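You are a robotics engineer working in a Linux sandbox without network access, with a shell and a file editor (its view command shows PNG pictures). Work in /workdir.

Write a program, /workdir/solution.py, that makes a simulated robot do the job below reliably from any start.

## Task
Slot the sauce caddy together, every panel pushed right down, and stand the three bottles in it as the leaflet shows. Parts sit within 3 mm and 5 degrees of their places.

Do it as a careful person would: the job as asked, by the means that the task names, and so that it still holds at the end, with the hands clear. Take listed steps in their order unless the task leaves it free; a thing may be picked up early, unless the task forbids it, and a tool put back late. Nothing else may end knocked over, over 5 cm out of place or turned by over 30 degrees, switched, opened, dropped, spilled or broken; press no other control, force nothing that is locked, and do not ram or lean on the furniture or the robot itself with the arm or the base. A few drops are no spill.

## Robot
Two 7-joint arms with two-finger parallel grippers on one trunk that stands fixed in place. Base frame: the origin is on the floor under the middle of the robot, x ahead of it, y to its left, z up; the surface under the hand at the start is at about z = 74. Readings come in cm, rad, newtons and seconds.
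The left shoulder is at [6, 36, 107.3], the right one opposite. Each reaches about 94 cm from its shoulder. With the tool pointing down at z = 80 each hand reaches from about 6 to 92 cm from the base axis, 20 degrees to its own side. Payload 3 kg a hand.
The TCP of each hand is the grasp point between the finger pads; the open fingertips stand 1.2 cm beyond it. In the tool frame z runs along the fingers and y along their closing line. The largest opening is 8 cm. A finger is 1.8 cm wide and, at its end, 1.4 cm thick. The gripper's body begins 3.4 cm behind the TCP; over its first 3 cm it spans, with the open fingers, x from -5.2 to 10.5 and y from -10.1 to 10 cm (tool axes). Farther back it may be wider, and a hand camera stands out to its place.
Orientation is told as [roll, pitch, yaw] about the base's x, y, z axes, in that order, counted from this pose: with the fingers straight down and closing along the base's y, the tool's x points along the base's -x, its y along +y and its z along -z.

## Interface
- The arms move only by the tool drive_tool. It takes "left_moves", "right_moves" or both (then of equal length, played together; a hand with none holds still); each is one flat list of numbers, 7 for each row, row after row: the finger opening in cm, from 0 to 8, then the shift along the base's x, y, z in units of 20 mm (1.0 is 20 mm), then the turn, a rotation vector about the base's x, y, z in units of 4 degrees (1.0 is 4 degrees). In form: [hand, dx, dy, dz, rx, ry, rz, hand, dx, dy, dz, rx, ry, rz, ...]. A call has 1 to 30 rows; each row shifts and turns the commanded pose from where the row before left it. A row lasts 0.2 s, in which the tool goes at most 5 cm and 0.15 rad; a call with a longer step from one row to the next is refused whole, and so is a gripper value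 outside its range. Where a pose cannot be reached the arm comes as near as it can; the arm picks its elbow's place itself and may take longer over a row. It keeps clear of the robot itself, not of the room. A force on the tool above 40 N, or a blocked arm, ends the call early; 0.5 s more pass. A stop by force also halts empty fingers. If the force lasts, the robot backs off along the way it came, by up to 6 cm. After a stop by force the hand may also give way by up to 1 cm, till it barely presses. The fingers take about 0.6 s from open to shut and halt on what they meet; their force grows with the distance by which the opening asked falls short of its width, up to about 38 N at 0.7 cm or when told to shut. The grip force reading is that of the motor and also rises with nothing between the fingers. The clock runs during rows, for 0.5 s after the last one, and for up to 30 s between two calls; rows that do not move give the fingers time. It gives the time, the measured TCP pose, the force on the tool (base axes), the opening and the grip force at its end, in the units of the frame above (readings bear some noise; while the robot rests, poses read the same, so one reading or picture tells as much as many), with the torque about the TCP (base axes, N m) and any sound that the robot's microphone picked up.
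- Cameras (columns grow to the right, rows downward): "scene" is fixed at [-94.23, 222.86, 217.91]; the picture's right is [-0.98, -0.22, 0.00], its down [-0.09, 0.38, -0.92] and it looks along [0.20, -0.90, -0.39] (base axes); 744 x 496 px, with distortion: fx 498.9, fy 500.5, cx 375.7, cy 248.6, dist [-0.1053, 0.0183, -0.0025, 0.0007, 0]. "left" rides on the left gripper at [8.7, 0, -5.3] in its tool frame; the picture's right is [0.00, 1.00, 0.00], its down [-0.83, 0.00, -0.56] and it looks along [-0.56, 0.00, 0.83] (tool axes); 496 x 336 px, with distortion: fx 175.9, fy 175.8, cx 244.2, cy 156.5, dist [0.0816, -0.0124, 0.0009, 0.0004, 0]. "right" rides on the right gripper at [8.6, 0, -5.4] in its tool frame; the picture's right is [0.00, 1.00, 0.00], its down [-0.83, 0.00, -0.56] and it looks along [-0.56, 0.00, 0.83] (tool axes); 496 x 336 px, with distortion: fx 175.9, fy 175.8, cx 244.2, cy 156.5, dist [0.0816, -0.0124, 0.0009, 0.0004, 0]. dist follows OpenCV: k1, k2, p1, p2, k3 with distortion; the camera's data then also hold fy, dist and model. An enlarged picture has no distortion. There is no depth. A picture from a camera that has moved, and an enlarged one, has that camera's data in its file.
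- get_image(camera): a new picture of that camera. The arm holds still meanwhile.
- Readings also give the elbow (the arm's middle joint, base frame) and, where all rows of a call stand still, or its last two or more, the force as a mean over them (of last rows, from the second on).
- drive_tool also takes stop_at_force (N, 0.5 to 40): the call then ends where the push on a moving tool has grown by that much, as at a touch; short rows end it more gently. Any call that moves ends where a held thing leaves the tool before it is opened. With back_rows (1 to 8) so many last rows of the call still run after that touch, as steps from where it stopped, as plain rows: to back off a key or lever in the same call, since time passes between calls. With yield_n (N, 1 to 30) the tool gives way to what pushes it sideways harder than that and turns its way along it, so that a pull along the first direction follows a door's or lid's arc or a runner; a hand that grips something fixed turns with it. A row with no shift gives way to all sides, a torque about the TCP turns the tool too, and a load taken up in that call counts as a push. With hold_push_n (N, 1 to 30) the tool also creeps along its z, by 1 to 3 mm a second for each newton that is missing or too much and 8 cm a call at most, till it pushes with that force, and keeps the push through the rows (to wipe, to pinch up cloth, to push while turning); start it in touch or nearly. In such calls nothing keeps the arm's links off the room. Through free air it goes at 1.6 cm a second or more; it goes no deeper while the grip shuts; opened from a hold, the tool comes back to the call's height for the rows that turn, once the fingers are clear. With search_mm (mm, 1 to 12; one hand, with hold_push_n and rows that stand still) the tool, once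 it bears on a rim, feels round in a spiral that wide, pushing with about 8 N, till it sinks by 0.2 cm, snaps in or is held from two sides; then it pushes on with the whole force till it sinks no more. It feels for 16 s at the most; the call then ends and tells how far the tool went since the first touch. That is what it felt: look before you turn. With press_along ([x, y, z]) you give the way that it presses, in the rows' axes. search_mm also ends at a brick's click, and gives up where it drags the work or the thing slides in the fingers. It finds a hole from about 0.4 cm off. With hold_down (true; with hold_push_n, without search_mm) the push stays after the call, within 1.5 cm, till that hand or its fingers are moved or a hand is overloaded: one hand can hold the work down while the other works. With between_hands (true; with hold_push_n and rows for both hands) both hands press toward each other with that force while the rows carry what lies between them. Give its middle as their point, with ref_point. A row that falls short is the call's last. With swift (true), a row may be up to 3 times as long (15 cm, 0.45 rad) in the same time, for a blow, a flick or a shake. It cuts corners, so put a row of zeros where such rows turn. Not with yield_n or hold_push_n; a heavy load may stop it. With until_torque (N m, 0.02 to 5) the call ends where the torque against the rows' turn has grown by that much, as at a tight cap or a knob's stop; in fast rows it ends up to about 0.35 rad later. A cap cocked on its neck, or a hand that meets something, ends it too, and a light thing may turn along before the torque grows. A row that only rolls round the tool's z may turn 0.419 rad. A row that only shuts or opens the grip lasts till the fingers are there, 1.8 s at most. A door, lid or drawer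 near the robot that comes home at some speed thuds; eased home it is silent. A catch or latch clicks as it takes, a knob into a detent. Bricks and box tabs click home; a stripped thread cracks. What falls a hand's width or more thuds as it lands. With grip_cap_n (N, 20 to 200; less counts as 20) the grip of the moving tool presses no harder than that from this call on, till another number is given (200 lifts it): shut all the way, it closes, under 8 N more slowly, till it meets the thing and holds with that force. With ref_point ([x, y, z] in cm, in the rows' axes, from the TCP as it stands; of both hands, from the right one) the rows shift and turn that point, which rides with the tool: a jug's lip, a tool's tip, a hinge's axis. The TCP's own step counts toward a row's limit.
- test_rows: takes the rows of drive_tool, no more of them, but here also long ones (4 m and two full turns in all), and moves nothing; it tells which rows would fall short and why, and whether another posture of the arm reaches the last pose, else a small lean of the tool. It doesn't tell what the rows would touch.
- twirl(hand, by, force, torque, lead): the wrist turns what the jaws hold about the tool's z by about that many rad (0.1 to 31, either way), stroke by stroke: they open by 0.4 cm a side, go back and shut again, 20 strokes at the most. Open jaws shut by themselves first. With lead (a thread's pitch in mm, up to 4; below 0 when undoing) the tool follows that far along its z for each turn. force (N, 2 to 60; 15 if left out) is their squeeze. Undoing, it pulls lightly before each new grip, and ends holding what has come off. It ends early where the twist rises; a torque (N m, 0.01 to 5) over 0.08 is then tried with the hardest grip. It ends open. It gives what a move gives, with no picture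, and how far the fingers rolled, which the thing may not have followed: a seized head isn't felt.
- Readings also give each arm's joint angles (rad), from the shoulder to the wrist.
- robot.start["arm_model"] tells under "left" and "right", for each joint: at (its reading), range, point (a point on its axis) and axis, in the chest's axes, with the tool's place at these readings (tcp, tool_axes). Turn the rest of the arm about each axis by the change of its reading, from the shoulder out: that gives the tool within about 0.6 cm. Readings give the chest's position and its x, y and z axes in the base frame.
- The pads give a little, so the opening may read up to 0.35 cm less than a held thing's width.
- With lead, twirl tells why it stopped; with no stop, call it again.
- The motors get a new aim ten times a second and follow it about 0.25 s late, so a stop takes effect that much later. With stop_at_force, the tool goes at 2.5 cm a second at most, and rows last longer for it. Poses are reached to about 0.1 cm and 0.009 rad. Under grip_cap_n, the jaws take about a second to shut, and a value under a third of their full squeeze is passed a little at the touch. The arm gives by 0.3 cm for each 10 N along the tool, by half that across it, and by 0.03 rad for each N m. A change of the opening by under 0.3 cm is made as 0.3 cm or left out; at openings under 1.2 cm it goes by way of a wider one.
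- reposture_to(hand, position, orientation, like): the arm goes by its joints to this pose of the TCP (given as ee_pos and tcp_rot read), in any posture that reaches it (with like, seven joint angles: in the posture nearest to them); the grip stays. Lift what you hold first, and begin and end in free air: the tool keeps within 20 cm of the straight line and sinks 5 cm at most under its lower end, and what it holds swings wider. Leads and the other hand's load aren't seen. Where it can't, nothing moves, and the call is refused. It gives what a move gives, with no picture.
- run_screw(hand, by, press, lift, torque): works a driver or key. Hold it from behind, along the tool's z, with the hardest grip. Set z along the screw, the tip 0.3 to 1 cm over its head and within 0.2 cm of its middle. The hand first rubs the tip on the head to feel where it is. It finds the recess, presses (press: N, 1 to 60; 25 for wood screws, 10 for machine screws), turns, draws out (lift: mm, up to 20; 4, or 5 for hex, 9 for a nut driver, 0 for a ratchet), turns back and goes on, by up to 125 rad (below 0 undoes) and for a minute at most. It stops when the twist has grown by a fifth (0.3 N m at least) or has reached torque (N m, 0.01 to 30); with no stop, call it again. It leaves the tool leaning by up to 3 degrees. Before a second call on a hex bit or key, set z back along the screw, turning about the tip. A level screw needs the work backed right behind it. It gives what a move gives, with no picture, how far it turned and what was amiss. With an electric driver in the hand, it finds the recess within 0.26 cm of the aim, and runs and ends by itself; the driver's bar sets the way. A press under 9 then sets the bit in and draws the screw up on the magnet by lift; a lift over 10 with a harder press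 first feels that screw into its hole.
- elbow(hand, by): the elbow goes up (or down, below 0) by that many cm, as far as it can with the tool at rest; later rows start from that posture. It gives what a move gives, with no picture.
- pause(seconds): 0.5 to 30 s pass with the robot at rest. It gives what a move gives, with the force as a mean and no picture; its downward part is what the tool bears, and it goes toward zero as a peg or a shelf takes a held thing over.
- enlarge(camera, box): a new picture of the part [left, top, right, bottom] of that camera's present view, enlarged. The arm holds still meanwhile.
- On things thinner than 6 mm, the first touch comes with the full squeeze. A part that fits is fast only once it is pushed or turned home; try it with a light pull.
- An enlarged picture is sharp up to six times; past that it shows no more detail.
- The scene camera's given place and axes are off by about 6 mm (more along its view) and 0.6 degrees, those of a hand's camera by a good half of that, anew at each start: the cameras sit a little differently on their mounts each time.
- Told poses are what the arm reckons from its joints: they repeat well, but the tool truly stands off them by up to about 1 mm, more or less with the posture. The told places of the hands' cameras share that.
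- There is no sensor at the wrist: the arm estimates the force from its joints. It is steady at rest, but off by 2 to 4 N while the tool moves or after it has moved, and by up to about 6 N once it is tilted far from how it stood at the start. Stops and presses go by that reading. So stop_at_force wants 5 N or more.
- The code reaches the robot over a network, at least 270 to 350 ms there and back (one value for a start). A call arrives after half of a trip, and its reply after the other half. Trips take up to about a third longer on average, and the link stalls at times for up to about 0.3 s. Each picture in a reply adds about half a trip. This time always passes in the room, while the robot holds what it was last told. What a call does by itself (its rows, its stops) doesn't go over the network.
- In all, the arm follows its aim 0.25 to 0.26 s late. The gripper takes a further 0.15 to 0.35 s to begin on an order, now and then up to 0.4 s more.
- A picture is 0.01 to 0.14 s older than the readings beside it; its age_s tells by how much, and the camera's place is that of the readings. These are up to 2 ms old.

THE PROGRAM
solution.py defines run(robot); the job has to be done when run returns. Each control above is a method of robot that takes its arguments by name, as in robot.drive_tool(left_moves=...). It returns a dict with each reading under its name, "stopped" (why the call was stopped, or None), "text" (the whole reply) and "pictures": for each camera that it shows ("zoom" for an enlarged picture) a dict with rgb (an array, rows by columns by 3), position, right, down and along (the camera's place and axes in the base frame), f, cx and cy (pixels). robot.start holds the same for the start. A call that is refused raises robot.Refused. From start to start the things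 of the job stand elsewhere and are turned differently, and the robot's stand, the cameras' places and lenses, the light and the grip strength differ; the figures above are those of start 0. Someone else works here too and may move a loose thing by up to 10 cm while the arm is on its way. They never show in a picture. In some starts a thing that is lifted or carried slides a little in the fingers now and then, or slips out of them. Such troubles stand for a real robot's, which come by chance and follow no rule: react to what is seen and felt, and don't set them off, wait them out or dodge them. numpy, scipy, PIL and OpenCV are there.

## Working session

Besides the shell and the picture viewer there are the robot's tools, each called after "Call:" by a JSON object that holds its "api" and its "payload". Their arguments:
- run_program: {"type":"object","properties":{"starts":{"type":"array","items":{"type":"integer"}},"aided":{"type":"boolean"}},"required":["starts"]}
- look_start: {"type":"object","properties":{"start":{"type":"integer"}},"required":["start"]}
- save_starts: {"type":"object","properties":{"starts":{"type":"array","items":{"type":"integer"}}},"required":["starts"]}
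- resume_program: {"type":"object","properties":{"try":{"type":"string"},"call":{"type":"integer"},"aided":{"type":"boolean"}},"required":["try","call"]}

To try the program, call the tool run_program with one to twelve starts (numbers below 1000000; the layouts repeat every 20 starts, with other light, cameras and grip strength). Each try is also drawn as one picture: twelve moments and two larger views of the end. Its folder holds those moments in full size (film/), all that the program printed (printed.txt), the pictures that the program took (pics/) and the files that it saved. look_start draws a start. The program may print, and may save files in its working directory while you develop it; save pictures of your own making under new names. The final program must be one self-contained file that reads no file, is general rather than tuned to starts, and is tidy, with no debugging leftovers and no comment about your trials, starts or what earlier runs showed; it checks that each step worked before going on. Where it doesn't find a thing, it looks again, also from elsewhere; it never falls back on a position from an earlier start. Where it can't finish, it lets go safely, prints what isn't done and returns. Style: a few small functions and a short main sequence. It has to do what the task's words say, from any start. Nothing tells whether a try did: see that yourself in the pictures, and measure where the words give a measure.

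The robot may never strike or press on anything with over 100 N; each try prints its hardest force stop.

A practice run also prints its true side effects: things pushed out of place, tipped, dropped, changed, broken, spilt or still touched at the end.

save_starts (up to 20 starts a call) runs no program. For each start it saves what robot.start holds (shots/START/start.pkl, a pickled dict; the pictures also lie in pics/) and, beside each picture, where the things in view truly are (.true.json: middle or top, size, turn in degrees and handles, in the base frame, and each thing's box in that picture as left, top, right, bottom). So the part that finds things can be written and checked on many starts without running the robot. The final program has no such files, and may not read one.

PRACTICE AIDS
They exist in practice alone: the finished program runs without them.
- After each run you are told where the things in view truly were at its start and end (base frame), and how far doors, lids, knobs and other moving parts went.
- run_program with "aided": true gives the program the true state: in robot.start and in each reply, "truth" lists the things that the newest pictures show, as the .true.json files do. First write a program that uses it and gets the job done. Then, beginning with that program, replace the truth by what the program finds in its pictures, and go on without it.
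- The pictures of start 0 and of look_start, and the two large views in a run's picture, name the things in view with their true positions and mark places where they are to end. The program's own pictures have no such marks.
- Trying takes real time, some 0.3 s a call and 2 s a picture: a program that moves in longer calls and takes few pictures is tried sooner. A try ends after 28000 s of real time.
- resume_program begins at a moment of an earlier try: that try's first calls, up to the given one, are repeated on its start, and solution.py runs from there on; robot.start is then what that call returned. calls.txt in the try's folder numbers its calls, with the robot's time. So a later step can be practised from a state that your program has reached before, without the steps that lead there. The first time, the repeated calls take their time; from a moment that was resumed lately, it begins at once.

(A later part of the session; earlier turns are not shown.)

```bash
cd /workdir && cat src/b1_view.py src/b2_search.py
```

```text
# ---------------------------------------------------------------- pictures and fitting

EDGE_CONTRAST = 0.06
TINT_TOLERANCE = 0.13


class View:
    """One picture of a hand's camera."""

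    def __init__(self, picture, arm):
        self.arm, self.opening = arm, arm.width
        self.told = np.eye(4)
        self.told[:3] = np.column_stack([picture[k] for k in ("right", "down", "along", "position")])
        self.focal = np.array([picture["f"], picture.get("fy", picture["f"])])
        self.centre = np.array([picture["cx"], picture["cy"]]) - 0.5
        self.dist = picture.get("dist", np.zeros(5))
        self.image = cv2.GaussianBlur(picture["rgb"].astype(np.float32), (0, 0), 0.8) + 15

    @property
    def camera(self):
        return self.told @ self.arm.camera_error

    @property
    def hand(self):
        return self.told @ inv(self.arm.mount)

    def project(self, points, camera=None):
        """Pixel positions; those of points far outside the view are set to lie off the picture."""
        local = apply(inv(self.camera if camera is None else camera), points)
        depth = np.maximum(local[..., 2], 0.01)
        x, y = np.clip(local[..., 0] / depth, -2, 2), np.clip(local[..., 1] / depth, -1.4, 1.4)
        k1, k2, p1, p2, k3 = self.dist
        r2 = x * x + y * y
        gain = 1 + r2 * (k1 + r2 * (k2 + r2 * k3)) + 2 * (p1 * y + p2 * x)
        return np.stack([x * gain + p2 * r2, y * gain + p1 * r2], -1) * self.focal + self.centre

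    def within(self, pixels):
        return np.all((pixels > 3) & (pixels < np.array(self.image.shape[1::-1]) - 4), axis=-1)

    def sample(self, pixels, image=None):
        """The picture's colours, or another image's, at a two-dimensional array of pixel positions."""
        return cv2.remap(self.image if image is None else image, pixels.astype(np.float32), None,
                         cv2.INTER_LINEAR, borderMode=cv2.BORDER_REPLICATE)

    def tint(self, samples):
        """Red and blue against green, counted from the floor's wood as this camera shows it."""
        return np.log(samples[..., ::2] / samples[..., 1:2]) - self.arm.wood

    def sees(self, points, solids):
        """Which points lie in the picture and are hidden by neither the solids nor the hand."""
        rays = self.camera[:3, 3] - points
        length = norm(rays, axis=1, keepdims=True)
        steps = np.minimum(np.r_[0.12, 0.25:20:0.35], length - 1) / length
        path = points[:, None] + rays[:, None] * steps[..., None]
        clear = distance(solids, path).min(1) > -0.02 if solids else True
        hand = fingers(self.hand, self.opening) + [(PALM[0], self.hand)]
        path = self.camera[:3, 3] - rays[:, None] * (np.minimum(np.arange(5, 13, 0.4), length - 0.2) / length)[..., None]
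        return self.within(self.project(points)) & clear & (distance(hand, path).min(1) > 0.05)


class Outline:
    """The edges that a view should show of a shape at a pose, and those found across them."""

    def __init__(self, view, shape, T, solids, reach):
        points, directions = shape.edges(apply(inv(T), view.camera[:3, 3])[0])
        points, directions = apply(T, points), directions @ T[:3, :3].T
        seen = view.sees(points, solids + [(shape, T)])
        self.view, self.points, self.reach = view, points[seen], reach
        self.pixels = view.project(self.points)
        tangent = unit(view.project(self.points + 0.01 * directions[seen]) - self.pixels)
        self.normals = tangent[:, ::-1] * [1, -1]
        self.strength = self.contrast = np.zeros((0, 2 * reach + 1))
        if seen.any():
            across = self.pixels[:, None] + self.normals[:, None] * np.arange(-reach - 1, reach + 2)[:, None]
            strip = np.mean([view.sample(across + t * tangent[:, None]) for t in (-1.5, 0, 1.5)], axis=0)
            self.strength = norm(strip[:, 2:] - strip[:, :-2], axis=2)
            self.contrast = norm(np.log(strip[:, 2:] / strip[:, :-2]), axis=2)

    def shifts(self, motions):
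        """How many pixels each edge point goes across its edge under each rigid motion."""
        return ((self.view.project(apply(motions, self.points)) - self.pixels) * self.normals).sum(-1)

    def peaks(self):
        """For each step across the edges, a weight from 0 to 1 for a picture edge being there."""
        s = np.pad(self.strength, ((0, 0), (1, 1)), mode="edge")
        crest = (self.strength > s[:, :-2]) & (self.strength > s[:, 2:])
        return crest * self.contrast ** 2 / (self.contrast ** 2 + EDGE_CONTRAST ** 2)

    def support(self, motions, blur):
        """How well the picture's edges bear out each motion."""
        steps = np.arange(-self.reach, self.reach + 1)
        near = np.exp(-0.5 * ((steps[:, None] - steps) / blur) ** 2)
        spread = (self.peaks()[:, None] * near).max(2)
        index = np.clip(np.rint(self.shifts(motions)).astype(int) + self.reach, 0, 2 * self.reach)
        spread[:, [0, -1]] = 0
        return spread[np.arange(len(spread)), index].sum(1)

    def offsets(self):
        """Offset in pixels of the likeliest picture edge at each point, and its weight."""
        steps = np.arange(-self.reach, self.reach + 1)
        weights = self.peaks() * np.exp(-0.5 * (steps / 2.0) ** 2)
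        rows, best = np.arange(len(weights)), np.clip(weights.argmax(1), 1, 2 * self.reach - 1)
        a, b, c = (self.strength[rows, best + i] for i in (-1, 0, 1))
        return steps[best] + np.clip((c - a) / (2 * np.maximum(2 * b - a - c, 1e-6)), -1, 1), weights[rows, best]


def fit(views, shape, T, spread, solids=(), frame=None, swell=0.0):
    """Move a shape from T, by up to spread in the axes of frame, till its edges match the views.

    It may seem thicker or thinner along its y by the share swell. Returns the pose and the share
    of the expected edges that the pictures show.
    """
    frame = T if frame is None else frame
    spread, solids = np.array(spread, float), list(solids)
    rng = np.random.default_rng(0)
    for scale, reach, blur in ((1.0, 50, 3.0), (0.4, 22, 2.0), (0.15, 10, 1.2)):
        outlines = [Outline(view, shape, T, solids, reach) for view in views]
        tries = rng.uniform(-scale, scale, (2500, 6)) * np.linspace(0, 1, 2500)[:, None] ** 0.3
        motions = frame @ poses(tries * spread) @ inv(frame)
        best = motions[np.argmax(sum(o.support(motions, blur) for o in outlines))]
        T, frame = best @ T, best @ frame
    for _ in range(3):
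        outlines = [Outline(view, shape, T, solids, 4) for view in views]
        offsets, weights = np.hstack([o.offsets() for o in outlines])
        if len(offsets) < 12:
            return T, 0.0
        probes = np.r_[frame @ poses(np.diag(spread) / 100) @ inv(frame), [T @ np.diag([1, 1 + swell / 100, 1, 1]) @ inv(T)]]
        slopes = np.hstack([o.shifts(probes) for o in outlines]).T * 100
        step = least_squares(lambda q: np.r_[weights * (slopes @ q - offsets), 2 * q], np.zeros(7),
                             loss="cauchy", f_scale=0.5).x
        motion = frame @ pose(*step[:6] * spread) @ inv(frame)
        T, frame = motion @ T, motion @ frame
    return T, float(np.mean(weights * (np.abs(slopes @ step - offsets) < 1.2)))


def calibrate(arm, views, floor):
    """Find how the camera sits on its mount from views of the floor, and return the floor's pose."""
    seen_at = [fit([view], FLOOR, floor, (1.2, 1.2, 0.6, 2, 1, 1))[0] for view in views]
    values = np.r_[six(arm.camera_error), six(floor)[:4]]
    for _ in range(3):
        outlines = [Outline(view, FLOOR, T, [], 4) for view, T in zip(views, seen_at)]
        found = [(o, apply(inv(T), o.points), *o.offsets()) for o, T in zip(outlines, seen_at)]

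        def misses(q):
            error, T = pose(*q[:6]), pose(*q[6:])
            return np.concatenate([q[:6]] + [
                weights * (((o.view.project(apply(T, points), o.view.told @ error) - o.pixels) * o.normals).sum(1) - offsets)
                for o, points, offsets, weights in found])

        values = least_squares(misses, values, loss="cauchy", f_scale=0.5).x
        arm.camera_error, seen_at = pose(*values[:6]), [pose(*values[6:])] * len(views)
    return seen_at[0]


# ---------------------------------------------------------------- searching

GRID, CELL = 0.2, 0.5


def likeness(tints, tint):
    return np.exp(-0.5 * ((tints - tint) ** 2).sum(-1) / TINT_TOLERANCE ** 2).astype(np.float32)


def tints(views, shape, T, solids=()):
    """The tints that the views show where they should show the shape."""
    points = apply(T, shape.filling(0.8))
    seen = [view.project(points[view.sees(points, list(solids))]) for view in views]
    return np.vstack([np.zeros((0, 2))] + [v.tint(v.sample(p[None]))[0] for v, p in zip(views, seen) if len(p)])


def oriented(image, contrast):
    """The directions of an image's edges as doubled angles, of length one where they are strong."""
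    gx, gy = (np.atleast_3d(cv2.Sobel(image, -1, *d, scale=0.25)) for d in ((1, 0), (0, 1)))
    xx, yy, xy = (gx * gx).sum(2), (gy * gy).sum(2), (gx * gy).sum(2)
    return np.dstack([xx - yy, 2 * xy]) / (xx + yy + contrast ** 2)[..., None]


def level_grid(low, high, z):
    x, y = np.meshgrid(*map(np.arange, low, high, [GRID] * 2))
    return np.dstack([x, y, np.full(x.shape, z)])


def overlay(views, grid):
    """The edges and the tint that the views show, on average, at the points of a level grid."""
    total, weights = 0, 1e-6
    for view in views:
        pixels, rays = view.project(grid), grid - view.camera[:3, 3]
        image = view.sample(pixels)
        weight = (view.within(pixels) * -rays[..., 2] / norm(rays, axis=2) ** 2)[..., None]
        total, weights = total + weight * np.dstack([oriented(np.log(image), 0.1), view.tint(image)]), weights + weight
    return (total / weights).astype(np.float32)


def candidates(views, shape, rest, levels, tint, turns, low, high):
    """The likeliest poses of a shape that rests like the pose rest, anywhere from low to high.

    Its level sections at the given heights are matched, at each turn, with the overlaid views.
    """
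    radius = np.ceil(np.abs(apply(rest, shape.filling(2))[:, :2]).max()) + 1.5
    grids = [level_grid(np.array(low) - radius, np.array(high) + radius, z) for z in levels]
    layers = [overlay(views, grid) for grid in grids]
    scores = []
    for turn in turns:
        edges = colour = 0
        for z, layer in zip(levels, layers):
            gap = shape.distance(apply(inv(pose(yaw=turn) @ rest), level_grid([-radius] * 2, [radius + 0.01] * 2, z)))
            inside = cv2.GaussianBlur((gap < 0.01).astype(np.float32), (0, 0), 0.7)
            kernel = oriented(inside, 0.4)
            edges += cv2.matchTemplate(layer[..., :2].copy(), kernel / (kernel ** 2).sum(), cv2.TM_CCORR)
            colour += cv2.matchTemplate(likeness(layer[..., 2:], tint), inside / inside.sum(), cv2.TM_CCORR)
        scores.append(edges * colour / len(levels) ** 2)
    turn = np.argmax(scores, axis=0)
    return [pose(low[0] + c * GRID, low[1] + r * GRID, 0, turns[turn[r, c]]) @ rest
            for r, c in summits(np.max(scores, axis=0), 11)]


def volume(views, grid, tint):
    """What the views show at the points of a grid in space, on average.

    Returns a matrix Q for each point, with d Q d high where an edge runs along d, and how like
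    the tint the point looks.
    """
    points = grid.reshape(len(grid), -1, 3)
    edges, colour, count = 0, 0, 0
    for view in views:
        pixels = view.project(points)
        seen = view.within(pixels)
        slopes = np.stack([view.project(points + 0.1 * axis) - pixels for axis in np.eye(3)], -1)
        slopes /= norm(slopes, axis=(2, 3), keepdims=True) + 1e-9
        found = view.sample(pixels, cv2.GaussianBlur(oriented(np.log(view.image), 0.1), (0, 0), 1))
        tensors = found[..., [[0, 1], [1, 0]]] * [[-2, -2], [-2, 2]] * seen[..., None, None]
        edges += np.swapaxes(slopes, -1, -2) @ tensors @ slopes
        colour, count = colour + seen * likeness(view.tint(view.sample(pixels)), tint), count + seen
    count = np.maximum(count, 3).reshape(grid.shape[:3])
    return edges.reshape(*count.shape, 9) / count[..., None], colour.reshape(count.shape) / count


def tumbled(views, part, solids, middle, size=60, levels=16):
    """The likeliest poses of a panel that lies or leans any way round, near a point of the table."""
    shape, centred = part.shape, inv(pose(*part.shape.middle))
    flat, direction = shape.square_sides(1.0)
    rim, upward = apply(centred, shape.solid(flat, 0)), (direction[:, 0] == 0).astype(int)
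    inner = shape.filling(2) * (1, 0, 1)
    inner = apply(centred, np.unique(inner[shape.flat_distance(inner[:, ::2]) < -0.7], axis=0))
    border = int(norm(rim, axis=1).max() / CELL) + 1
    corner = middle + CELL * np.array([-size / 2, -size / 2, 1])
    cells = np.indices((levels + 2 * border, size + 2 * border, size + 2 * border)).transpose(1, 2, 3, 0)
    grid = corner + CELL * (cells[..., ::-1] - (border, border, 0))
    free = distance(solids, grid.reshape(-1, 3)).reshape(grid.shape[:3]) > 0.3
    edges, colour = volume(views, grid, part.tint)
    edges, colour = (edges * free[..., None]).astype(np.float32), (colour * free).astype(np.float32)
    best, winners = np.zeros((size, size)), np.tile(np.eye(4), (size, size, 1, 1))
    for angles in itertools.product(range(0, 360, 6), range(-30, 31, 6), range(6, 180, 12)):
        T = pose(0, 0, 0, *angles)
        T[2, 3] = -apply(T, rim)[:, 2].min()
        at_rim, at_inner = ([np.s_[z:z + levels, y:y + size, x:x + size] for x, y, z in
                             np.rint(apply(T, p) / CELL).astype(int) + (border, border, 0)] for p in (rim, inner))
        runs = [edges[:max(w[0].stop for w in at_rim)] @ np.outer(d, d).ravel().astype(np.float32) for d in T[:3, ::2].T]
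        scores = sum(runs[u][window] for window, u in zip(at_rim, upward)) * sum(colour[window] for window in at_inner)
        better = scores.max(0) > best
        best[better], winners[better] = scores[:, better].max(0), T
        winners[better, 2, 3] += CELL * scores[:, better].argmax(0)
    return [pose(*corner + CELL * np.array([c, r, 0])) @ winners[r, c] @ centred for r, c in summits(best, 3)]


def toppled(views, part, solids, middle):
    return []


def summits(scores, width):
    """Row and column of the six highest local peaks."""
    peaks = np.argwhere(scores == cv2.dilate(scores, np.ones((width, width))))
    return peaks[np.argsort(-scores[tuple(peaks.T)])[:6]]
```

```bash
cd /workdir && cat src/d_bench.py; cat dev/hook.py dev/x_drop.py; cat dev/seg.sh; ls runs | tail -30
```

```text
# ---------------------------------------------------------------- what stands where

MATCH = 0.5

# The ways in which each shape may rest: its pose over the table, the heights of its telling
# sections, and the turns to try.
RESTS = {FLOOR: [(pose(z=0.7), [1.39], range(-180, 0, 3))],
         CROSS: [(pose(z=2.0), [7.2], range(-90, 90, 3))],
         RAIL: [(pose(z=0.9), [6.45], range(0, 180, 2))],
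         HANDLE: [(pose(z=0.9), [6.45, 14.05], range(0, 180, 2))],
         BOTTLE: [(pose(z=0.5), [4, 7, 10, 12], [0]),
                  *[(pose(z=z, pitch=90), [z], range(0, 360, 10)) for z in (2.4, 3.4)]]}

# Places to look from: ahead of a point, outward of it, height over the table, yaw and pitch.
OVER_MIDDLE = [[(0, 14, 32, 0, 5), (4, 0, 32, 0, 5)], [(-5, -8, 30, 0, 0), (12, 4, 34, 0, 10)]]
OVER_SIDE = [[(-12, 22, 30, 0, 0), (-10, 36, 30, 0, 0), (2, 32, 32, 0, 5)],
             [(6, 45, 32, 0, 10), (6, 18, 32, 0, 10), (-14, 30, 28, 0, 10)]]
ROUND_FLOOR = [(-10, -2, 22, 15, -18), (1, 0, 24, -45, 15), (0, 4, 22, -90, 0), (-4, -8, 22, 0, 0), (-4, 10, 22, 0, 0)]
ROUND_SPOT = [(-10, -12, 22, 15, -10), (-12, 0, 22, 0, -10), (-10, 12, 22, -15, -10),
              (4, 12, 24, -45, 15), (4, 0, 26, 0, 20), (4, -12, 24, 30, 15)]


class Part:
    """A part of the kit: what it looks like, where it is and where on the floor it belongs."""

    def __init__(self, name, shape, tint, side, seat):
        self.name, self.shape, self.tint, self.side, self.seat = name, shape, tint, side, seat
        self.points = shape.filling(0.6)
        self.symmetries = [pose(yaw=turn) for turn in range(0, 360, 15 if shape is BOTTLE else 180)]
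        self.width = 3.9 if shape is BOTTLE else 0.6
        self.short = 1.2 if shape is RAIL else 0  # the fingers must let go this far above the seat
        self.pose = self.stood = self.lost_at = None
        self.placed = self.done = False
        self.setbacks = self.delays = 0

    def lose(self, T):
        """Note that the part is no longer at this pose."""
        self.pose, self.placed, self.lost_at = None, False, apply(T, [self.shape.middle])[0, :2]


def kit():
    """The parts in the leaflet's order, with their seats in the floor's frame."""
    z = FLOOR_THICKNESS / 2
    return [*[Part("divider panel", CROSS, (0, 0.02), "left", pose(x, 0, z, 90)) for x in (3.4, -3.4)],
            *[Part("end panel", CROSS, (0.29, 0.04), "left", pose(x, 0, z, 90)) for x in (10.2, -10.2)],
            Part("handle panel", HANDLE, (0, 0.03), "right", pose(0, 0, z)),
            *[Part("side rail", RAIL, (-0.19, 0.28), "right", pose(0, y, z)) for y in (6.2, -6.2)],
            Part("ketchup bottle", BOTTLE, (0.67, 0.21), "left", pose(-6.8, -3.1, z)),
            Part("mustard bottle", BOTTLE, (0.07, -0.3), "left", pose(0, -3.1, z)),
            Part("mayonnaise bottle", BOTTLE, (-0.09, 0.18), "left", pose(6.8, -3.1, z))]


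def upright(T):
    return T[2, 2] > 0.99999


def match(views, part, T, solids):
    """Fit a resting part near T; returns how well edges and tint bear it out, and its pose."""
    middle = apply(T, [part.shape.middle])[0]
    if part.shape is BOTTLE:
        spread, frame = (1, 1, 0.6, 0 if upright(T) else 8, 0, 0), pose(*middle)
    elif upright(T):
        spread, frame = (1, 1, 0, 3, 0, 0), pose(*middle)
    else:
        spread, frame = (0.6, 0.6, 0.6, 4, 4, 8), T @ pose(*part.shape.middle)
    T, share = fit(views, part.shape, T, spread, solids, frame)
    seen = tints(views, part.shape, T, solids)
    return share * min(1, likeness(seen, part.tint).mean() / 0.4) if len(seen) else 0, T


class Bench:
    """All that is known of the table and the things on it."""

    def __init__(self, robot):
        self.arms = {side: Arm(robot, side) for side in ("left", "right")}
        self.parts, self.floor, self.table = kit(), None, 74.0
        self.leaflet, self.racks, self.misses, self.caddy_lost = [], [], [], False

    @property
    def safe(self):
        """The height from which on nothing stands in the way."""
        return self.table + 17.5

    def other(self, arm):
        return self.arms["left" if arm.side == "right" else "right"]

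    def holder(self, part):
        return next((arm for arm in self.arms.values() if arm.part is part), None)

    def looker(self, point):
        """The arm to look at a point with: the nearer one, unless the other holds something."""
        return min(self.arms.values(), key=lambda arm: (arm.part is None, norm(point - arm.shoulder[:2])))

    def loose(self):
        return [p for p in self.parts if p.pose is not None and not p.placed]

    def missing(self):
        return [p for p in self.parts if p.pose is None and not p.placed and not self.holder(p)]

    def caddy(self):
        return Group([(FLOOR, np.eye(4))] + [(p.shape, p.seat) for p in self.parts if p.placed])

    def solids(self, but=None):
        """The caddy and all loose parts but one."""
        return [(self.caddy(), self.floor)] + [(p.shape, p.pose) for p in self.loose() if p is not but]

    def obstacles(self, but=None):
        """Points on all things but one."""
        return Group(self.solids(but) + self.leaflet + self.racks).filling(0.6)

    def use(self, arm):
        """Get the other arm out of this one's way."""
        other = self.other(arm)
        parked = pose(36, 50 * other.outward, self.table + 34)
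        if apart(other.aim, parked)[0] > 1:
            other.travel(parked, self.safe)
        return arm

    def look_from(self, arm, places, around):
        """Pictures from places around a point, each moved in till the arm gets there with room to spare."""
        views = []
        for ahead, outward, height, yaw, pitch in places:
            hand = pose(around[0] + ahead, around[1] + outward * arm.outward, self.table + height, yaw * arm.outward, pitch)
            hand = arm.above(hand, self.safe)
            for share in np.arange(0, 1, 0.04):
                T = pose(*share * ((48, 20 * arm.outward) - hand[:2, 3])) @ hand
                room = distance(self.leaflet, apply(T, np.r_[HAND_CORNERS, FINGERTIPS])).min() if self.leaflet else np.inf
                easy = room > 4 and abs(T[1, 3]) < 52 and arm.FOLDED < arm.stretch(T) < arm.STRETCHED - 4.5
                if easy and self.use(arm).reaches(T):
                    arm.travel(T, self.safe)
                    break
            views.append(arm.look())
        return views

    def find_caddy(self, arm):
        """Search the table for the floor with all that is on it so far."""
        (rest, levels, turns), caddy = RESTS[FLOOR][0], self.caddy()
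        levels = np.add(levels + [FLOOR_THICKNESS + PANEL_HEIGHT - 0.4] * (len(caddy.solids) > 1), self.table)
        for places in OVER_MIDDLE:
            views = self.look_from(arm, places, (47, 0))
            found = candidates(views, caddy, raised(rest, self.table), levels, (0, 0), turns, (32, -30), (85, 30))
            if self.floor is not None:
                found.append(self.floor)
            T, share = max((fit(views, caddy, T, (0.8, 0.8, 0.6, 3, 0, 0)) for T in found), key=lambda f: f[1])
            dbg("find_caddy", T, share)  #dbg
            if share > MATCH:
                if any(p.placed for p in self.parts) and T[:3, 0] @ self.floor[:3, 0] < 0:
                    T = T @ pose(yaw=180)
                self.floor, self.caddy_lost = T, False
                return
        raise Trouble("the caddy's floor is not to be seen")

    def sight_caddy(self, views, solids=()):
        """Measure the caddy near where it stood, and tell whether it is there."""
        T, share = fit(views, self.caddy(), self.floor, (0.8, 0.8, 0.05, 3, 0, 0), [*self.solids()[1:], *solids])
        dbg("  floor", T, share)  #dbg
        if share > MATCH:
            self.floor = T
        return share > MATCH

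    def calibrate(self, arm):
        """Look at the floor from all sides to learn how the arm's camera sits and shows colours."""
        for _ in range(3):
            self.find_caddy(arm)
            views = self.look_from(arm, ROUND_FLOOR, self.floor[:2, 3])
            self.floor = calibrate(arm, views, self.floor)
            shares = [fit([view], FLOOR, self.floor, [0.01] * 6)[1] for view in views]
            dbg("calibrated", arm.camera_error, self.floor, np.array(shares))  #dbg
            if min(shares) > MATCH:
                arm.wood = arm.wood + np.median(tints(views, FLOOR, self.floor), axis=0)
                self.table = self.floor[2, 3] - FLOOR_THICKNESS / 2
                return views
            arm.camera_error = np.eye(4)
        raise Trouble(f"the {arm.side} camera's views of the floor do not agree")

    def find_leaflet(self, views):
        """Note where the leaflet stands behind the floor, for the hands to keep off it."""
        x, y = self.floor[:2, 3]
        found = candidates(views, LEAFLET, pose(z=self.table + 0.2, roll=-29), np.add([0.3, 4, 8], self.table),
                           (-0.13, 0.19), range(-120, -60, 2), (x + 5, y - 25), (x + 40, y + 25))
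        T, share = max((fit(views, LEAFLET, T, (1.5, 1, 0.1, 2, 0, 1)) for T in found), key=lambda f: f[1])
        dbg("leaflet", T, share)  #dbg
        if share > MATCH:
            self.leaflet = [(LEAFLET, T)]

    def search(self, views, part, middle, reach, fallen=False):
        """Look for a part in the views, at places around the middle that no other part takes up."""
        seat, solids = self.floor @ part.seat, self.solids()
        found = [T for rest, levels, turns in RESTS[part.shape]
                 for T in candidates(views, part.shape, raised(rest, self.table), np.add(levels, self.table),
                                     part.tint, turns, np.subtract(middle, reach), np.add(middle, reach))]
        if fallen:
            found += [raised(seat, by) for by in (0, 1)]
            found += (toppled if part.shape is BOTTLE else tumbled)(views, part, solids, np.r_[middle, self.table])
        found = sorted((match(views, part, T, solids) for T in found), key=lambda f: -f[0])
        others, core = [(shape, raised(T, -0.7)) for shape, T in solids], 0.7 * part.points + 0.3 * part.shape.middle
        for share, T in found:
            offset = min(np.abs(apply(T @ S, part.points) - apply(seat, part.points)).max() for S in part.symmetries)
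            seated = offset < 0.6 + part.short
            if share > MATCH and (seated or np.mean(distance(others, apply(T, core)) < 0.5) < 0.2):
                dbg("search", part.name, T, share, seated, np.array([f[0] for f in found[:5]]), true(part, T))  #dbg
                part.pose, part.placed = T, seated and part.shape is not BOTTLE
                return
        dbg("search", part.name, "NOT FOUND", np.array([f[0] for f in found[:5]]))  #dbg

    def survey(self, arm):
        """Find the parts that stand ready on this arm's side of the floor, and their racks."""
        wanted, (x, y) = [p for p in self.parts if p.side == arm.side], self.floor[:2, 3]
        for part in wanted:
            part.lost_at = np.array([x, y + 28 * arm.outward])
        for places in OVER_SIDE:
            if any(part.pose is None for part in wanted):
                views = self.look_from(arm, places, (x, y))
                for part in wanted:
                    if part.pose is None:
                        self.search(views, part, (x, y + 25 * arm.outward), (30, 40))
        for part in wanted:
            if part.pose is not None and upright(part.pose):
                part.stood = part.pose
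                if part.shape in RACKS:  # a board's longer side points away from the robot
                    rack, T = RACKS[part.shape], raised(part.pose, self.table + BOARD_THICKNESS - part.pose[2, 3])
                    self.racks.append((rack, max((T @ S for S in part.symmetries), key=lambda T: apply(T, rack.filling(5))[:, 0].mean())))

    def review(self, views, but=None):
        """Measure anew the loose parts that the views show well, and note those that have gone."""
        for part in self.loose():
            points = apply(part.pose, part.points[::7])
            near = [v for v in views if norm(points - v.camera[:3, 3], axis=1).max() < 42]
            shown = [v for v in near if v.sees(points, self.solids(part)).mean() > 0.5]
            if shown and part is not but:
                share, T = match(shown, part, part.pose, self.solids(part))
                dbg("  review", part.name, len(shown), share, apart(T, part.pose)[0])  #dbg
                if share < MATCH - 0.15:
                    part.lose(part.pose)
                elif len(shown) > 1:
                    part.pose = T

    def hunt(self, part):
        """Look for a lost part from all sides where it was last, then farther and farther off."""
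        for shift in (0, 0), (0, 22), (0, -22), (-16, 0), (16, 0), (0, 40), (0, -40):
            middle = part.lost_at + shift
            views = self.look_from(self.looker(middle), ROUND_SPOT, middle)
            self.sight_caddy(views)
            self.review(views)
            self.search(views, part, middle, 22, fallen=True)
            if part.pose is not None:
                return
        raise Trouble(f"the {part.name} is not to be seen")




# ======================= development harness (not part of the final program)
import pickle as _pk, time as _tm, traceback as _tb
np.set_printoptions(precision=2, suppress=True, linewidth=220)
_LOG = None; _PICS = []; _TRUE = {}; _CLK = [0]; _N = [0]
def dbg(*a):
    global _LOG
    if _LOG is None: _LOG = open("log.txt", "w")
    print("%d|%.0f" % (_N[0], _CLK[0]), *[six(x) if isinstance(x, np.ndarray) and x.shape == (4, 4) else round(float(x), 2) if isinstance(x, (float, np.floating)) else x for x in a], file=_LOG, flush=True)
def _things(r):
    t = r.get("truth")
    return [] if not t else t["things"] if isinstance(t, dict) else t
def true(part, T):
    """offset of the true centre from the estimate, and the true tilt"""
    if not _PICS: return None
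    c = apply(T, [(0, 0, {CROSS: 2.25, RAIL: 2.8, HANDLE: 6.6, BOTTLE: 7.25}[part.shape])])[0]
    L = [t for t in _PICS[-1]["truth"] if t["name"] == part.name]
    if not L: return None
    t = min(L, key=lambda t: norm(c - t["centre"]))
    return "%s t%s" % (np.array(t["centre"]) - c, t["tilt"])
class _Rec:
    def __init__(s, robot):
        s._r = robot; s.start = robot.start; s.Refused = robot.Refused; s.st = {}
        s._note(robot.start)
    def _note(s, r):
        s.st.update({k: v for k, v in r.items() if k not in ("pictures", "text", "arm_model", "truth")})
        _CLK[0] = s.st.get("clock", 0)
    def __getattr__(s, name):
        f = getattr(s._r, name)
        def call(**kw):
            r = _slip(s, name, f, kw) if _DROP else None
            r = r or f(**kw); _N[0] += 1
            if name == "test_rows":
                if "every row is in reach" not in r: dbg("  test_rows:", r["text"][:230].replace("\n", " "))
                return r
            s._note(r)
            if name == "get_image":
                p = dict(r["pictures"][kw["camera"]]); p.update(hand=kw["camera"], st=dict(s.st), truth=_things(r), tag="c%d" % _N[0], state=state() if _B and all(a.mounts for a in _B[0].arms.values()) else None)
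                _PICS.append(p); dbg("  pic", len(_PICS) - 1, kw["camera"])
            else:
                for h in ("left", "right"):
                    if h + "_moves" in kw or kw.get("hand") == h:
                        extra = {k: v for k, v in kw.items() if not k.endswith("_moves")}
                        dbg("  ", name[:5], h[0], len(kw.get(h + "_moves", [])) // 7, extra or "", np.array(r[h + "_ee_pos"]), np.degrees(r[h + "_tcp_rot"])[::-1], "F", r[h + "_wrist_force"], "w", r[h + "_grip_width"], r[h + "_gripper_force"], ("STOP " + str(r["stopped"])[:90]) if r["stopped"] else "", [(k, v) for k, v in r.items() if "sound" in k or "heard" in k] or "")
            return r
        return call
_DROP = {}; _B = []
def _slip(rec, name, f, kw):
    """practice only: let the held thing go after it was carried a chosen distance"""
    if name != "drive_tool" or not _B: return
    for h, arm in _B[0].arms.items():
        if h + "_moves" in kw and arm.part and _B[0].parts.index(arm.part) == _DROP["part"] and "stop_at_force" not in kw:
            rows = np.array(kw[h + "_moves"]).reshape(-1, 7)
            if rows[0, 0] > 0: return
            gone = np.cumsum(norm(rows[:, 1:4], axis=1) * 2)
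            if gone[-1] < _DROP["at"]: _DROP["at"] -= gone[-1]; return
            k = int(np.argmax(gone >= _DROP["at"])); rows = rows[:k + 2].copy(); rows[max(0, k - 1):, 0] = arm.part.width + 0.5
            f(**{h + "_moves": rows.ravel().tolist()}); r = f(**{h + "_moves": [0.0] * 21})
            r["stopped"] = "induced slip"; _DROP.clear(); dbg("INDUCED", np.array(r[h + "_ee_pos"])); return r
_init = Bench.__init__
def _init2(s, robot): _init(s, robot); _B.append(s)
Bench.__init__ = _init2
def state():
    b = _B[0]
    return dict(floor=b.floor, table=b.table, leaflet=[T for _, T in b.leaflet], parts=[dict(name=p.name, pose=p.pose, placed=p.placed, seat=p.seat) for p in b.parts],
                arms={h: dict(camera_error=a.camera_error, wood=a.wood, mount=a.mount, aim=a.aim) for h, a in b.arms.items()})
def _seed(robot): return np.random.default_rng(int(robot.start["pictures"]["left"]["rgb"].astype(np.int64).sum()))
_run = run
_SETUP = []
def run(robot):
    t = _tm.time(); c = _tm.process_time()
    try:
        for f in _SETUP: f(robot)
        _run(_Rec(robot))
    except Exception:
        dbg(_tb.format_exc()); print(_tb.format_exc()[-600:])
    finally:
        _pk.dump(_PICS, open("log.pkl", "wb"))
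        dbg("real %.0f s cpu %.0f s" % (_tm.time() - t, _tm.process_time() - c))

_PLAN = {}
def _setup(robot):
    rng = _seed(robot)
    for i in [*rng.choice(4, _NUM[0], replace=False), *4 + rng.choice(3, _NUM[1], replace=False), *7 + rng.choice(3, _NUM[2], replace=False)]: _PLAN[int(i)] = rng.uniform(0.15, 1)
    dbg("drops", _PLAN)
_NUM = (1, 2, 2)
_SETUP.append(_setup)
_carry = carry
def carry(bench, arm, goal):
    i = bench.parts.index(arm.part)
    if i not in _PLAN: return _carry(bench, arm, goal)
    def go(*way):
        del arm.go
        P = np.array([T[:3, 3] for T in (arm.aim, *way)])
        _DROP.update(part=i, at=_PLAN.pop(i) * norm(np.diff(P, axis=0), axis=1).sum()); arm.go(*way)
    arm.go = go
    _carry(bench, arm, goal)
#!/bin/bash
# seg.sh RUN FROM TO : compact log between call numbers
awk -F'|' -v a=$2 -v b=$3 '$1+0>=a && $1+0<=b' /workdir/runs/$1/log.txt | grep -v "  pic \|  review" | sed "s/  */ /g; s/\[ /[/g; s/ \]/]/g; s/{'stop_at_force': \([0-9]*\)}/f\1/; s/STOP stopped in row \([0-9]*\) ([a-z ]*): the force on the tool changed.*/TOUCH\1/; s/STOP stopped in row \([0-9]*\) ([a-z ]*): the held thing left[^[]*/LEFT\1 /; s/drive //" | cut -c1-${4:-190}
018_start25
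018_start27
018_start28
018_start29
018_start30
018_start31
018_start32
019_start28
020_start28
021_start1
021_start11
021_start12
021_start13
021_start14
021_start15
021_start17
021_start19
021_start2
021_start6
021_start8
022_start40
022_start41
022_start42
022_start43
022_start44
022_start45
022_start46
022_start47
022_start48
022_start49
```

```bash
cd /workdir && dev/seg.sh 022_start41 235 300 260 | head -70; echo ------; dev/seg.sh 022_start44 140 175 260 | head -50
```

```text
235|510 l 9 [51.27 5.13 100.05] [0.29 19.71 0.63] F [-1.7, 1.3, 0.0] w 1.22 0.1 
238|513 l 7 [51.26 -6.89 98.11] [30.37 14.61 0.17] F [-1.3, 2.4, -1.0] w 1.22 0.0 
239|513 floor [57.94 -9.76 74.76 -91.7 -0. 0.] 0.69
239|513 search end panel [47.41 3.2 75.72 161.37 1.24 93.17] 0.77 False [0.77 0.5 0.48 0.4 0.35] [0.17 0.17 -0.1] t93
240|549 l 20 [36.1 50.06 108.17] [0.4 -0.17 0.29] F [0.1, 0.6, -0.7] w 1.22 0.0 
241|549 plan end panel right 12.85 grip [-3.1 -0.1 -1.15 180. -90. -90.] pick [44.1 3.11 75.82 71.3 3.17 -1.24] place [48.65 -1.96 99.65 90. -45. -0.] 44 38
242|554 r 18 [43.86 3.15 92.83] [71.39 3.32 -1.38] F [-0.1, 0.2, 0.6] w 3.69 0.0 
243|554 pick view [47.48 3.2 75.91 -18.72 -0.89 -94.64] 0.82 true [0.09 0.18 -0.23] t93
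244|557 r 5 [44.12 3.08 80.2] [71.39 4.81 -1.03] F [-0.2, -0.2, 0.9] w 3.69 0.1 
245|557 pick view [47.51 3.29 75.77 -18.84 -1.18 -93.95] 0.8 true [0.06 0.09 -0.12] t93
246|561 r 4 f8 [44.13 3.06 76.78] [71.28 4.13 -1.15] F [0.6, -0.5, 0.5] w 3.69 0.1 
247|563 r 6 f6 [44.18 3.11 75.84] [71.39 4.13 -1.09] F [-0.8, -0.8, 1.6] w 3.69 0.1 
248|565 r 4 [44.19 3.11 75.86] [71.39 4.01 -1.09] F [-0.9, -0.6, 1.3] w 2.32 22.7 
249|566 r 2 [44.13 3.13 78.85] [71.39 4.13 -1.09] F [0.7, -1.2, -1.9] w 2.32 23.1 
250|566 held [1.25 -3.07 -0.1 -90.65 -0.04 -89.61] 0.8 true [0.08 0.06 -0.05] t93 1
250|566 seat inf
251|569 r 5 [44.13 3.08 92.94] [71.39 4.13 -1.09] F [0.2, 0.2, 0.2] w 2.32 22.9 
252|569 held [1.26 -3.08 -0.1 -90.58 -0.05 -89.61] 0.84 true [-0.02 0.01 -0.03] t93 0
254|569 test_rows: left hand would fall short: row 2, 3 (row 2: the arm would meet the other arm; short by 5.3 cm and 0.087 rad; no clear posture reaches the last pose from here)
256|569 test_rows: left hand would fall short: row 2, 3 (row 2: the arm would meet the other arm; short by 5.1 cm and 0.087 rad; no clear posture reaches the last pose from here)
258|569 test_rows: left hand would fall short: row 2, 3 (row 2: the arm would meet the other arm; short by 4.7 cm and 0.07 rad; no clear posture reaches the last pose from here)
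260|569 test_rows: left hand would fall short: row 2, 3 (row 2: the arm would meet the other arm; short by 5.0 cm and 0.087 rad; no clear posture reaches the last pose from here)
262|569 test_rows: left hand would fall short: row 2, 3 (row 2: the arm would meet the other arm; short by 5.1 cm and 0.087 rad; no clear posture reaches the last pose from here)
264|569 test_rows: left hand would fall short: row 5 (row 5: the arm would meet the other arm; short by 6.1 cm and 0.0 rad; no clear posture reaches the last pose from here; it does with the tool turned by [-0.524, 0.0, 0.0] rad about the base axes)
266|569 test_rows: left hand would fall short: row 3 (row 3: the arm would meet the other arm; short by 6.3 cm and 0.0 rad; no clear posture reaches the last pose from here; it does with the tool turned by [-0.524, 0.0, 0.0] rad about the base axes)
268|569 test_rows: left hand would fall short: row 5 (row 5: the arm would meet the other arm; short by 6.7 cm and 0.0 rad; no clear posture reaches the last pose from here; it does with the tool turned by [-0.524, 0.0, 0.0] rad about the base axes)
270|569 test_rows: left hand would fall short: row 3 (row 3: the arm would meet the other arm; short by 5.8 cm and 0.0 rad; no clear posture reaches the last pose from here; it does with the tool turned by [-0.524, 0.0, 0.0] rad about the base axes)
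272|569 test_rows: left hand would fall short: row 5 (row 5: the arm would meet the other arm; short by 9.3 cm and 0.0 rad; no clear posture reaches the last pose from here)
272|569 TROUBLE the hands find no way to pass the end panel on
272|569 ===== end panel
273|579 l 1 [36.13 50.03 108.15] [0.4 -0.17 0.29] F [0.5, -0.1, -0.6] w 1.22 0.1 
274|581 r 4 [44.12 3.09 92.89] [71.39 4.13 -1.09] F [0.2, 0.3, 0.0] w 2.32 22.8 
274|581 seat inf
275|582 r 1 [44.12 3.12 92.89] [71.39 4.13 -1.09] F [0.3, 0.1, -0.1] w 2.32 23.4 
276|582 held [1.26 -3.09 -0.1 -90.54 -0.03 -89.61] 0.86 true [-0.03 0.01 -0.11] t93 0
278|582 test_rows: left hand would fall short: row 2, 3 (row 2: the arm would meet the other arm; short by 5.3 cm and 0.087 rad; no clear posture reaches the last pose from here)
280|582 test_rows: left hand would fall short: row 2, 3 (row 2: the arm would meet the other arm; short by 5.1 cm and 0.087 rad; no clear posture reaches the last pose from here)
282|582 test_rows: left hand would fall short: row 2, 3 (row 2: the arm would meet the other arm; short by 4.7 cm and 0.07 rad; no clear posture reaches the last pose from here)
284|582 test_rows: left hand would fall short: row 2, 3 (row 2: the arm would meet the other arm; short by 5.0 cm and 0.087 rad; no clear posture reaches the last pose from here)
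286|582 test_rows: left hand would fall short: row 2, 3 (row 2: the arm would meet the other arm; short by 5.1 cm and 0.087 rad; no clear posture reaches the last pose from here)
288|582 test_rows: left hand would fall short: row 5 (row 5: the arm would meet the other arm; short by 6.1 cm and 0.0 rad; no clear posture reaches the last pose from here; it does with the tool turned by [-0.524, 0.0, 0.0] rad about the base axes)
290|582 test_rows: left hand would fall short: row 3 (row 3: the arm would meet the other arm; short by 6.3 cm and 0.0 rad; no clear posture reaches the last pose from here; it does with the tool turned by [-0.524, 0.0, 0.0] rad about the base axes)
292|582 test_rows: left hand would fall short: row 5 (row 5: the arm would meet the other arm; short by 6.7 cm and 0.0 rad; no clear posture reaches the last pose from here; it does with the tool turned by [-0.524, 0.0, 0.0] rad about the base axes)
294|582 test_rows: left hand would fall short: row 3 (row 3: the arm would meet the other arm; short by 5.8 cm and 0.0 rad; no clear posture reaches the last pose from here; it does with the tool turned by [-0.524, 0.0, 0.0] rad about the base axes)
296|582 test_rows: left hand would fall short: row 5 (row 5: the arm would meet the other arm; short by 9.3 cm and 0.0 rad; no clear posture reaches the last pose from here)
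296|582 TROUBLE the hands find no way to pass the end panel on
296|582 ===== end panel
297|592 l 1 [36.13 50.03 108.15] [0.4 -0.17 0.29] F [0.4, -0.3, -0.6] w 1.22 0.1 
298|594 r 4 [44.12 3.12 92.9] [71.39 4.13 -1.09] F [0.2, 0.0, 0.0] w 2.32 23.2 
298|594 seat inf
299|595 r 1 [44.12 3.12 92.89] [71.39 4.13 -1.09] F [0.3, 0.0, 0.0] w 2.32 22.7 
300|595 held [1.26 -3.09 -0.11 -90.55 -0.01 -89.61] 0.85 true [-0.03 0.01 -0.11] t93 0
------
140|332 l 1 [56.89 -9.37 93.] [-99.01 19.88 0.29] F [0.2, 1.5, 1.5] w 3.71 0.0 
141|332 pick view [53.78 -10.02 75.87 170.76 -0.73 -92.36] 0.77 true [-0.02 0.04 -0.08] t90
142|334 l 5 [57.12 -9.47 81.08] [-99.92 22.4 -0.92] F [-0.3, 1.1, 1.5] w 3.71 0.1 
143|334 pick view [53.78 -9.97 75.75 170.87 -0.45 -90.33] 0.72 true [-0.02 -0. -0.03] t90
144|338 l 4 f8 [57.07 -9.39 77.71] [-99.69 20.63 -0.4] F [1.0, 2.1, 0.0] w 3.71 0.0 
145|340 l 6 f6 [57.07 -9.45 76.84] [-99.58 20.57 -0.29] F [0.9, 2.6, 2.2] w 3.67 0.0 
146|342 l 4 [57.12 -9.47 76.84] [-99.69 20.51 -0.52] F [2.2, 1.5, 2.6] w 2.3 22.2 
147|343 l 2 [57.02 -9.42 79.71] [-99.81 20.51 -0.8] F [0.4, 0.2, -0.7] w 2.3 21.5 
148|343 held [1.41 -3.09 -0.68 -90.36 0.16 -69.96] 0.78 true [-0.11 -0.04 -0.05] t90 1
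148|343 seat inf
149|345 l 4 [57.09 -9.41 93.13] [-99.81 20.51 -0.92] F [-0.1, 0.5, 1.0] w 2.3 21.9 
150|345 held [1.4 -3.09 -0.67 -90.38 0.18 -69.96] 0.8 true [-0.07 -0.04 -0.06] t90 0
152|345 test_rows: right hand would fall short: row 2, 3 (row 2: the arm would meet the other arm; short by 17.3 cm and 0.262 rad; no clear posture reaches the last pose from here)
154|345 test_rows: right hand would fall short: row 2, 3 (row 2: the arm would meet the other arm; short by 16.6 cm and 0.244 rad; no clear posture reaches the last pose from here)
156|345 test_rows: right hand would fall short: row 3, 4, 5 (row 3: the arm would meet the other arm; short by 4.0 cm and 0.314 rad; no clear posture reaches the last pose from here)
158|345 test_rows: right hand would fall short: row 3, 4, 5 (row 3: the arm would meet the other arm; short by 3.2 cm and 0.244 rad; no clear posture reaches the last pose from here)
160|345 test_rows: right hand would fall short: row 2, 3 (row 2: the arm would meet the other arm; short by 16.9 cm and 0.244 rad; no clear posture reaches the last pose from here)
162|345 test_rows: right hand would fall short: row 3, 4, 5 (row 3: the arm would meet the other arm; short by 3.2 cm and 0.244 rad; no clear posture reaches the last pose from here)
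162|345 TROUBLE the hands find no way to pass the divider panel on
162|345 ===== divider panel
163|352 l 4 [57.11 -9.44 93.12] [-99.69 20.51 -0.8] F [-0.2, 0.5, 1.3] w 2.3 22.2 
164|354 r 1 [36.11 -50. 108.04] [-0.4 0. -0.23] F [0.7, 0.8, -1.0] w 7.99 0.0 
164|354 seat inf
165|355 l 1 [57.11 -9.44 93.12] [-99.69 20.51 -0.8] F [-0.1, 0.3, 1.2] w 2.3 22.0 
166|355 held [1.4 -3.1 -0.68 -90.38 0.2 -69.96] 0.82 true [-0.07 -0.02 -0.02] t90 0
168|355 test_rows: right hand would fall short: row 2, 3 (row 2: the arm would meet the other arm; short by 17.2 cm and 0.262 rad; no clear posture reaches the last pose from here)
170|355 test_rows: right hand would fall short: row 2, 3 (row 2: the arm would meet the other arm; short by 16.6 cm and 0.244 rad; no clear posture reaches the last pose from here)
172|355 test_rows: right hand would fall short: row 3, 4, 5 (row 3: the arm would meet the other arm; short by 4.0 cm and 0.314 rad; no clear posture reaches the last pose from here)
174|355 test_rows: right hand would fall short: row 3, 4, 5 (row 3: the arm would meet the other arm; short by 3.2 cm and 0.244 rad; no clear posture reaches the last pose from here)
```

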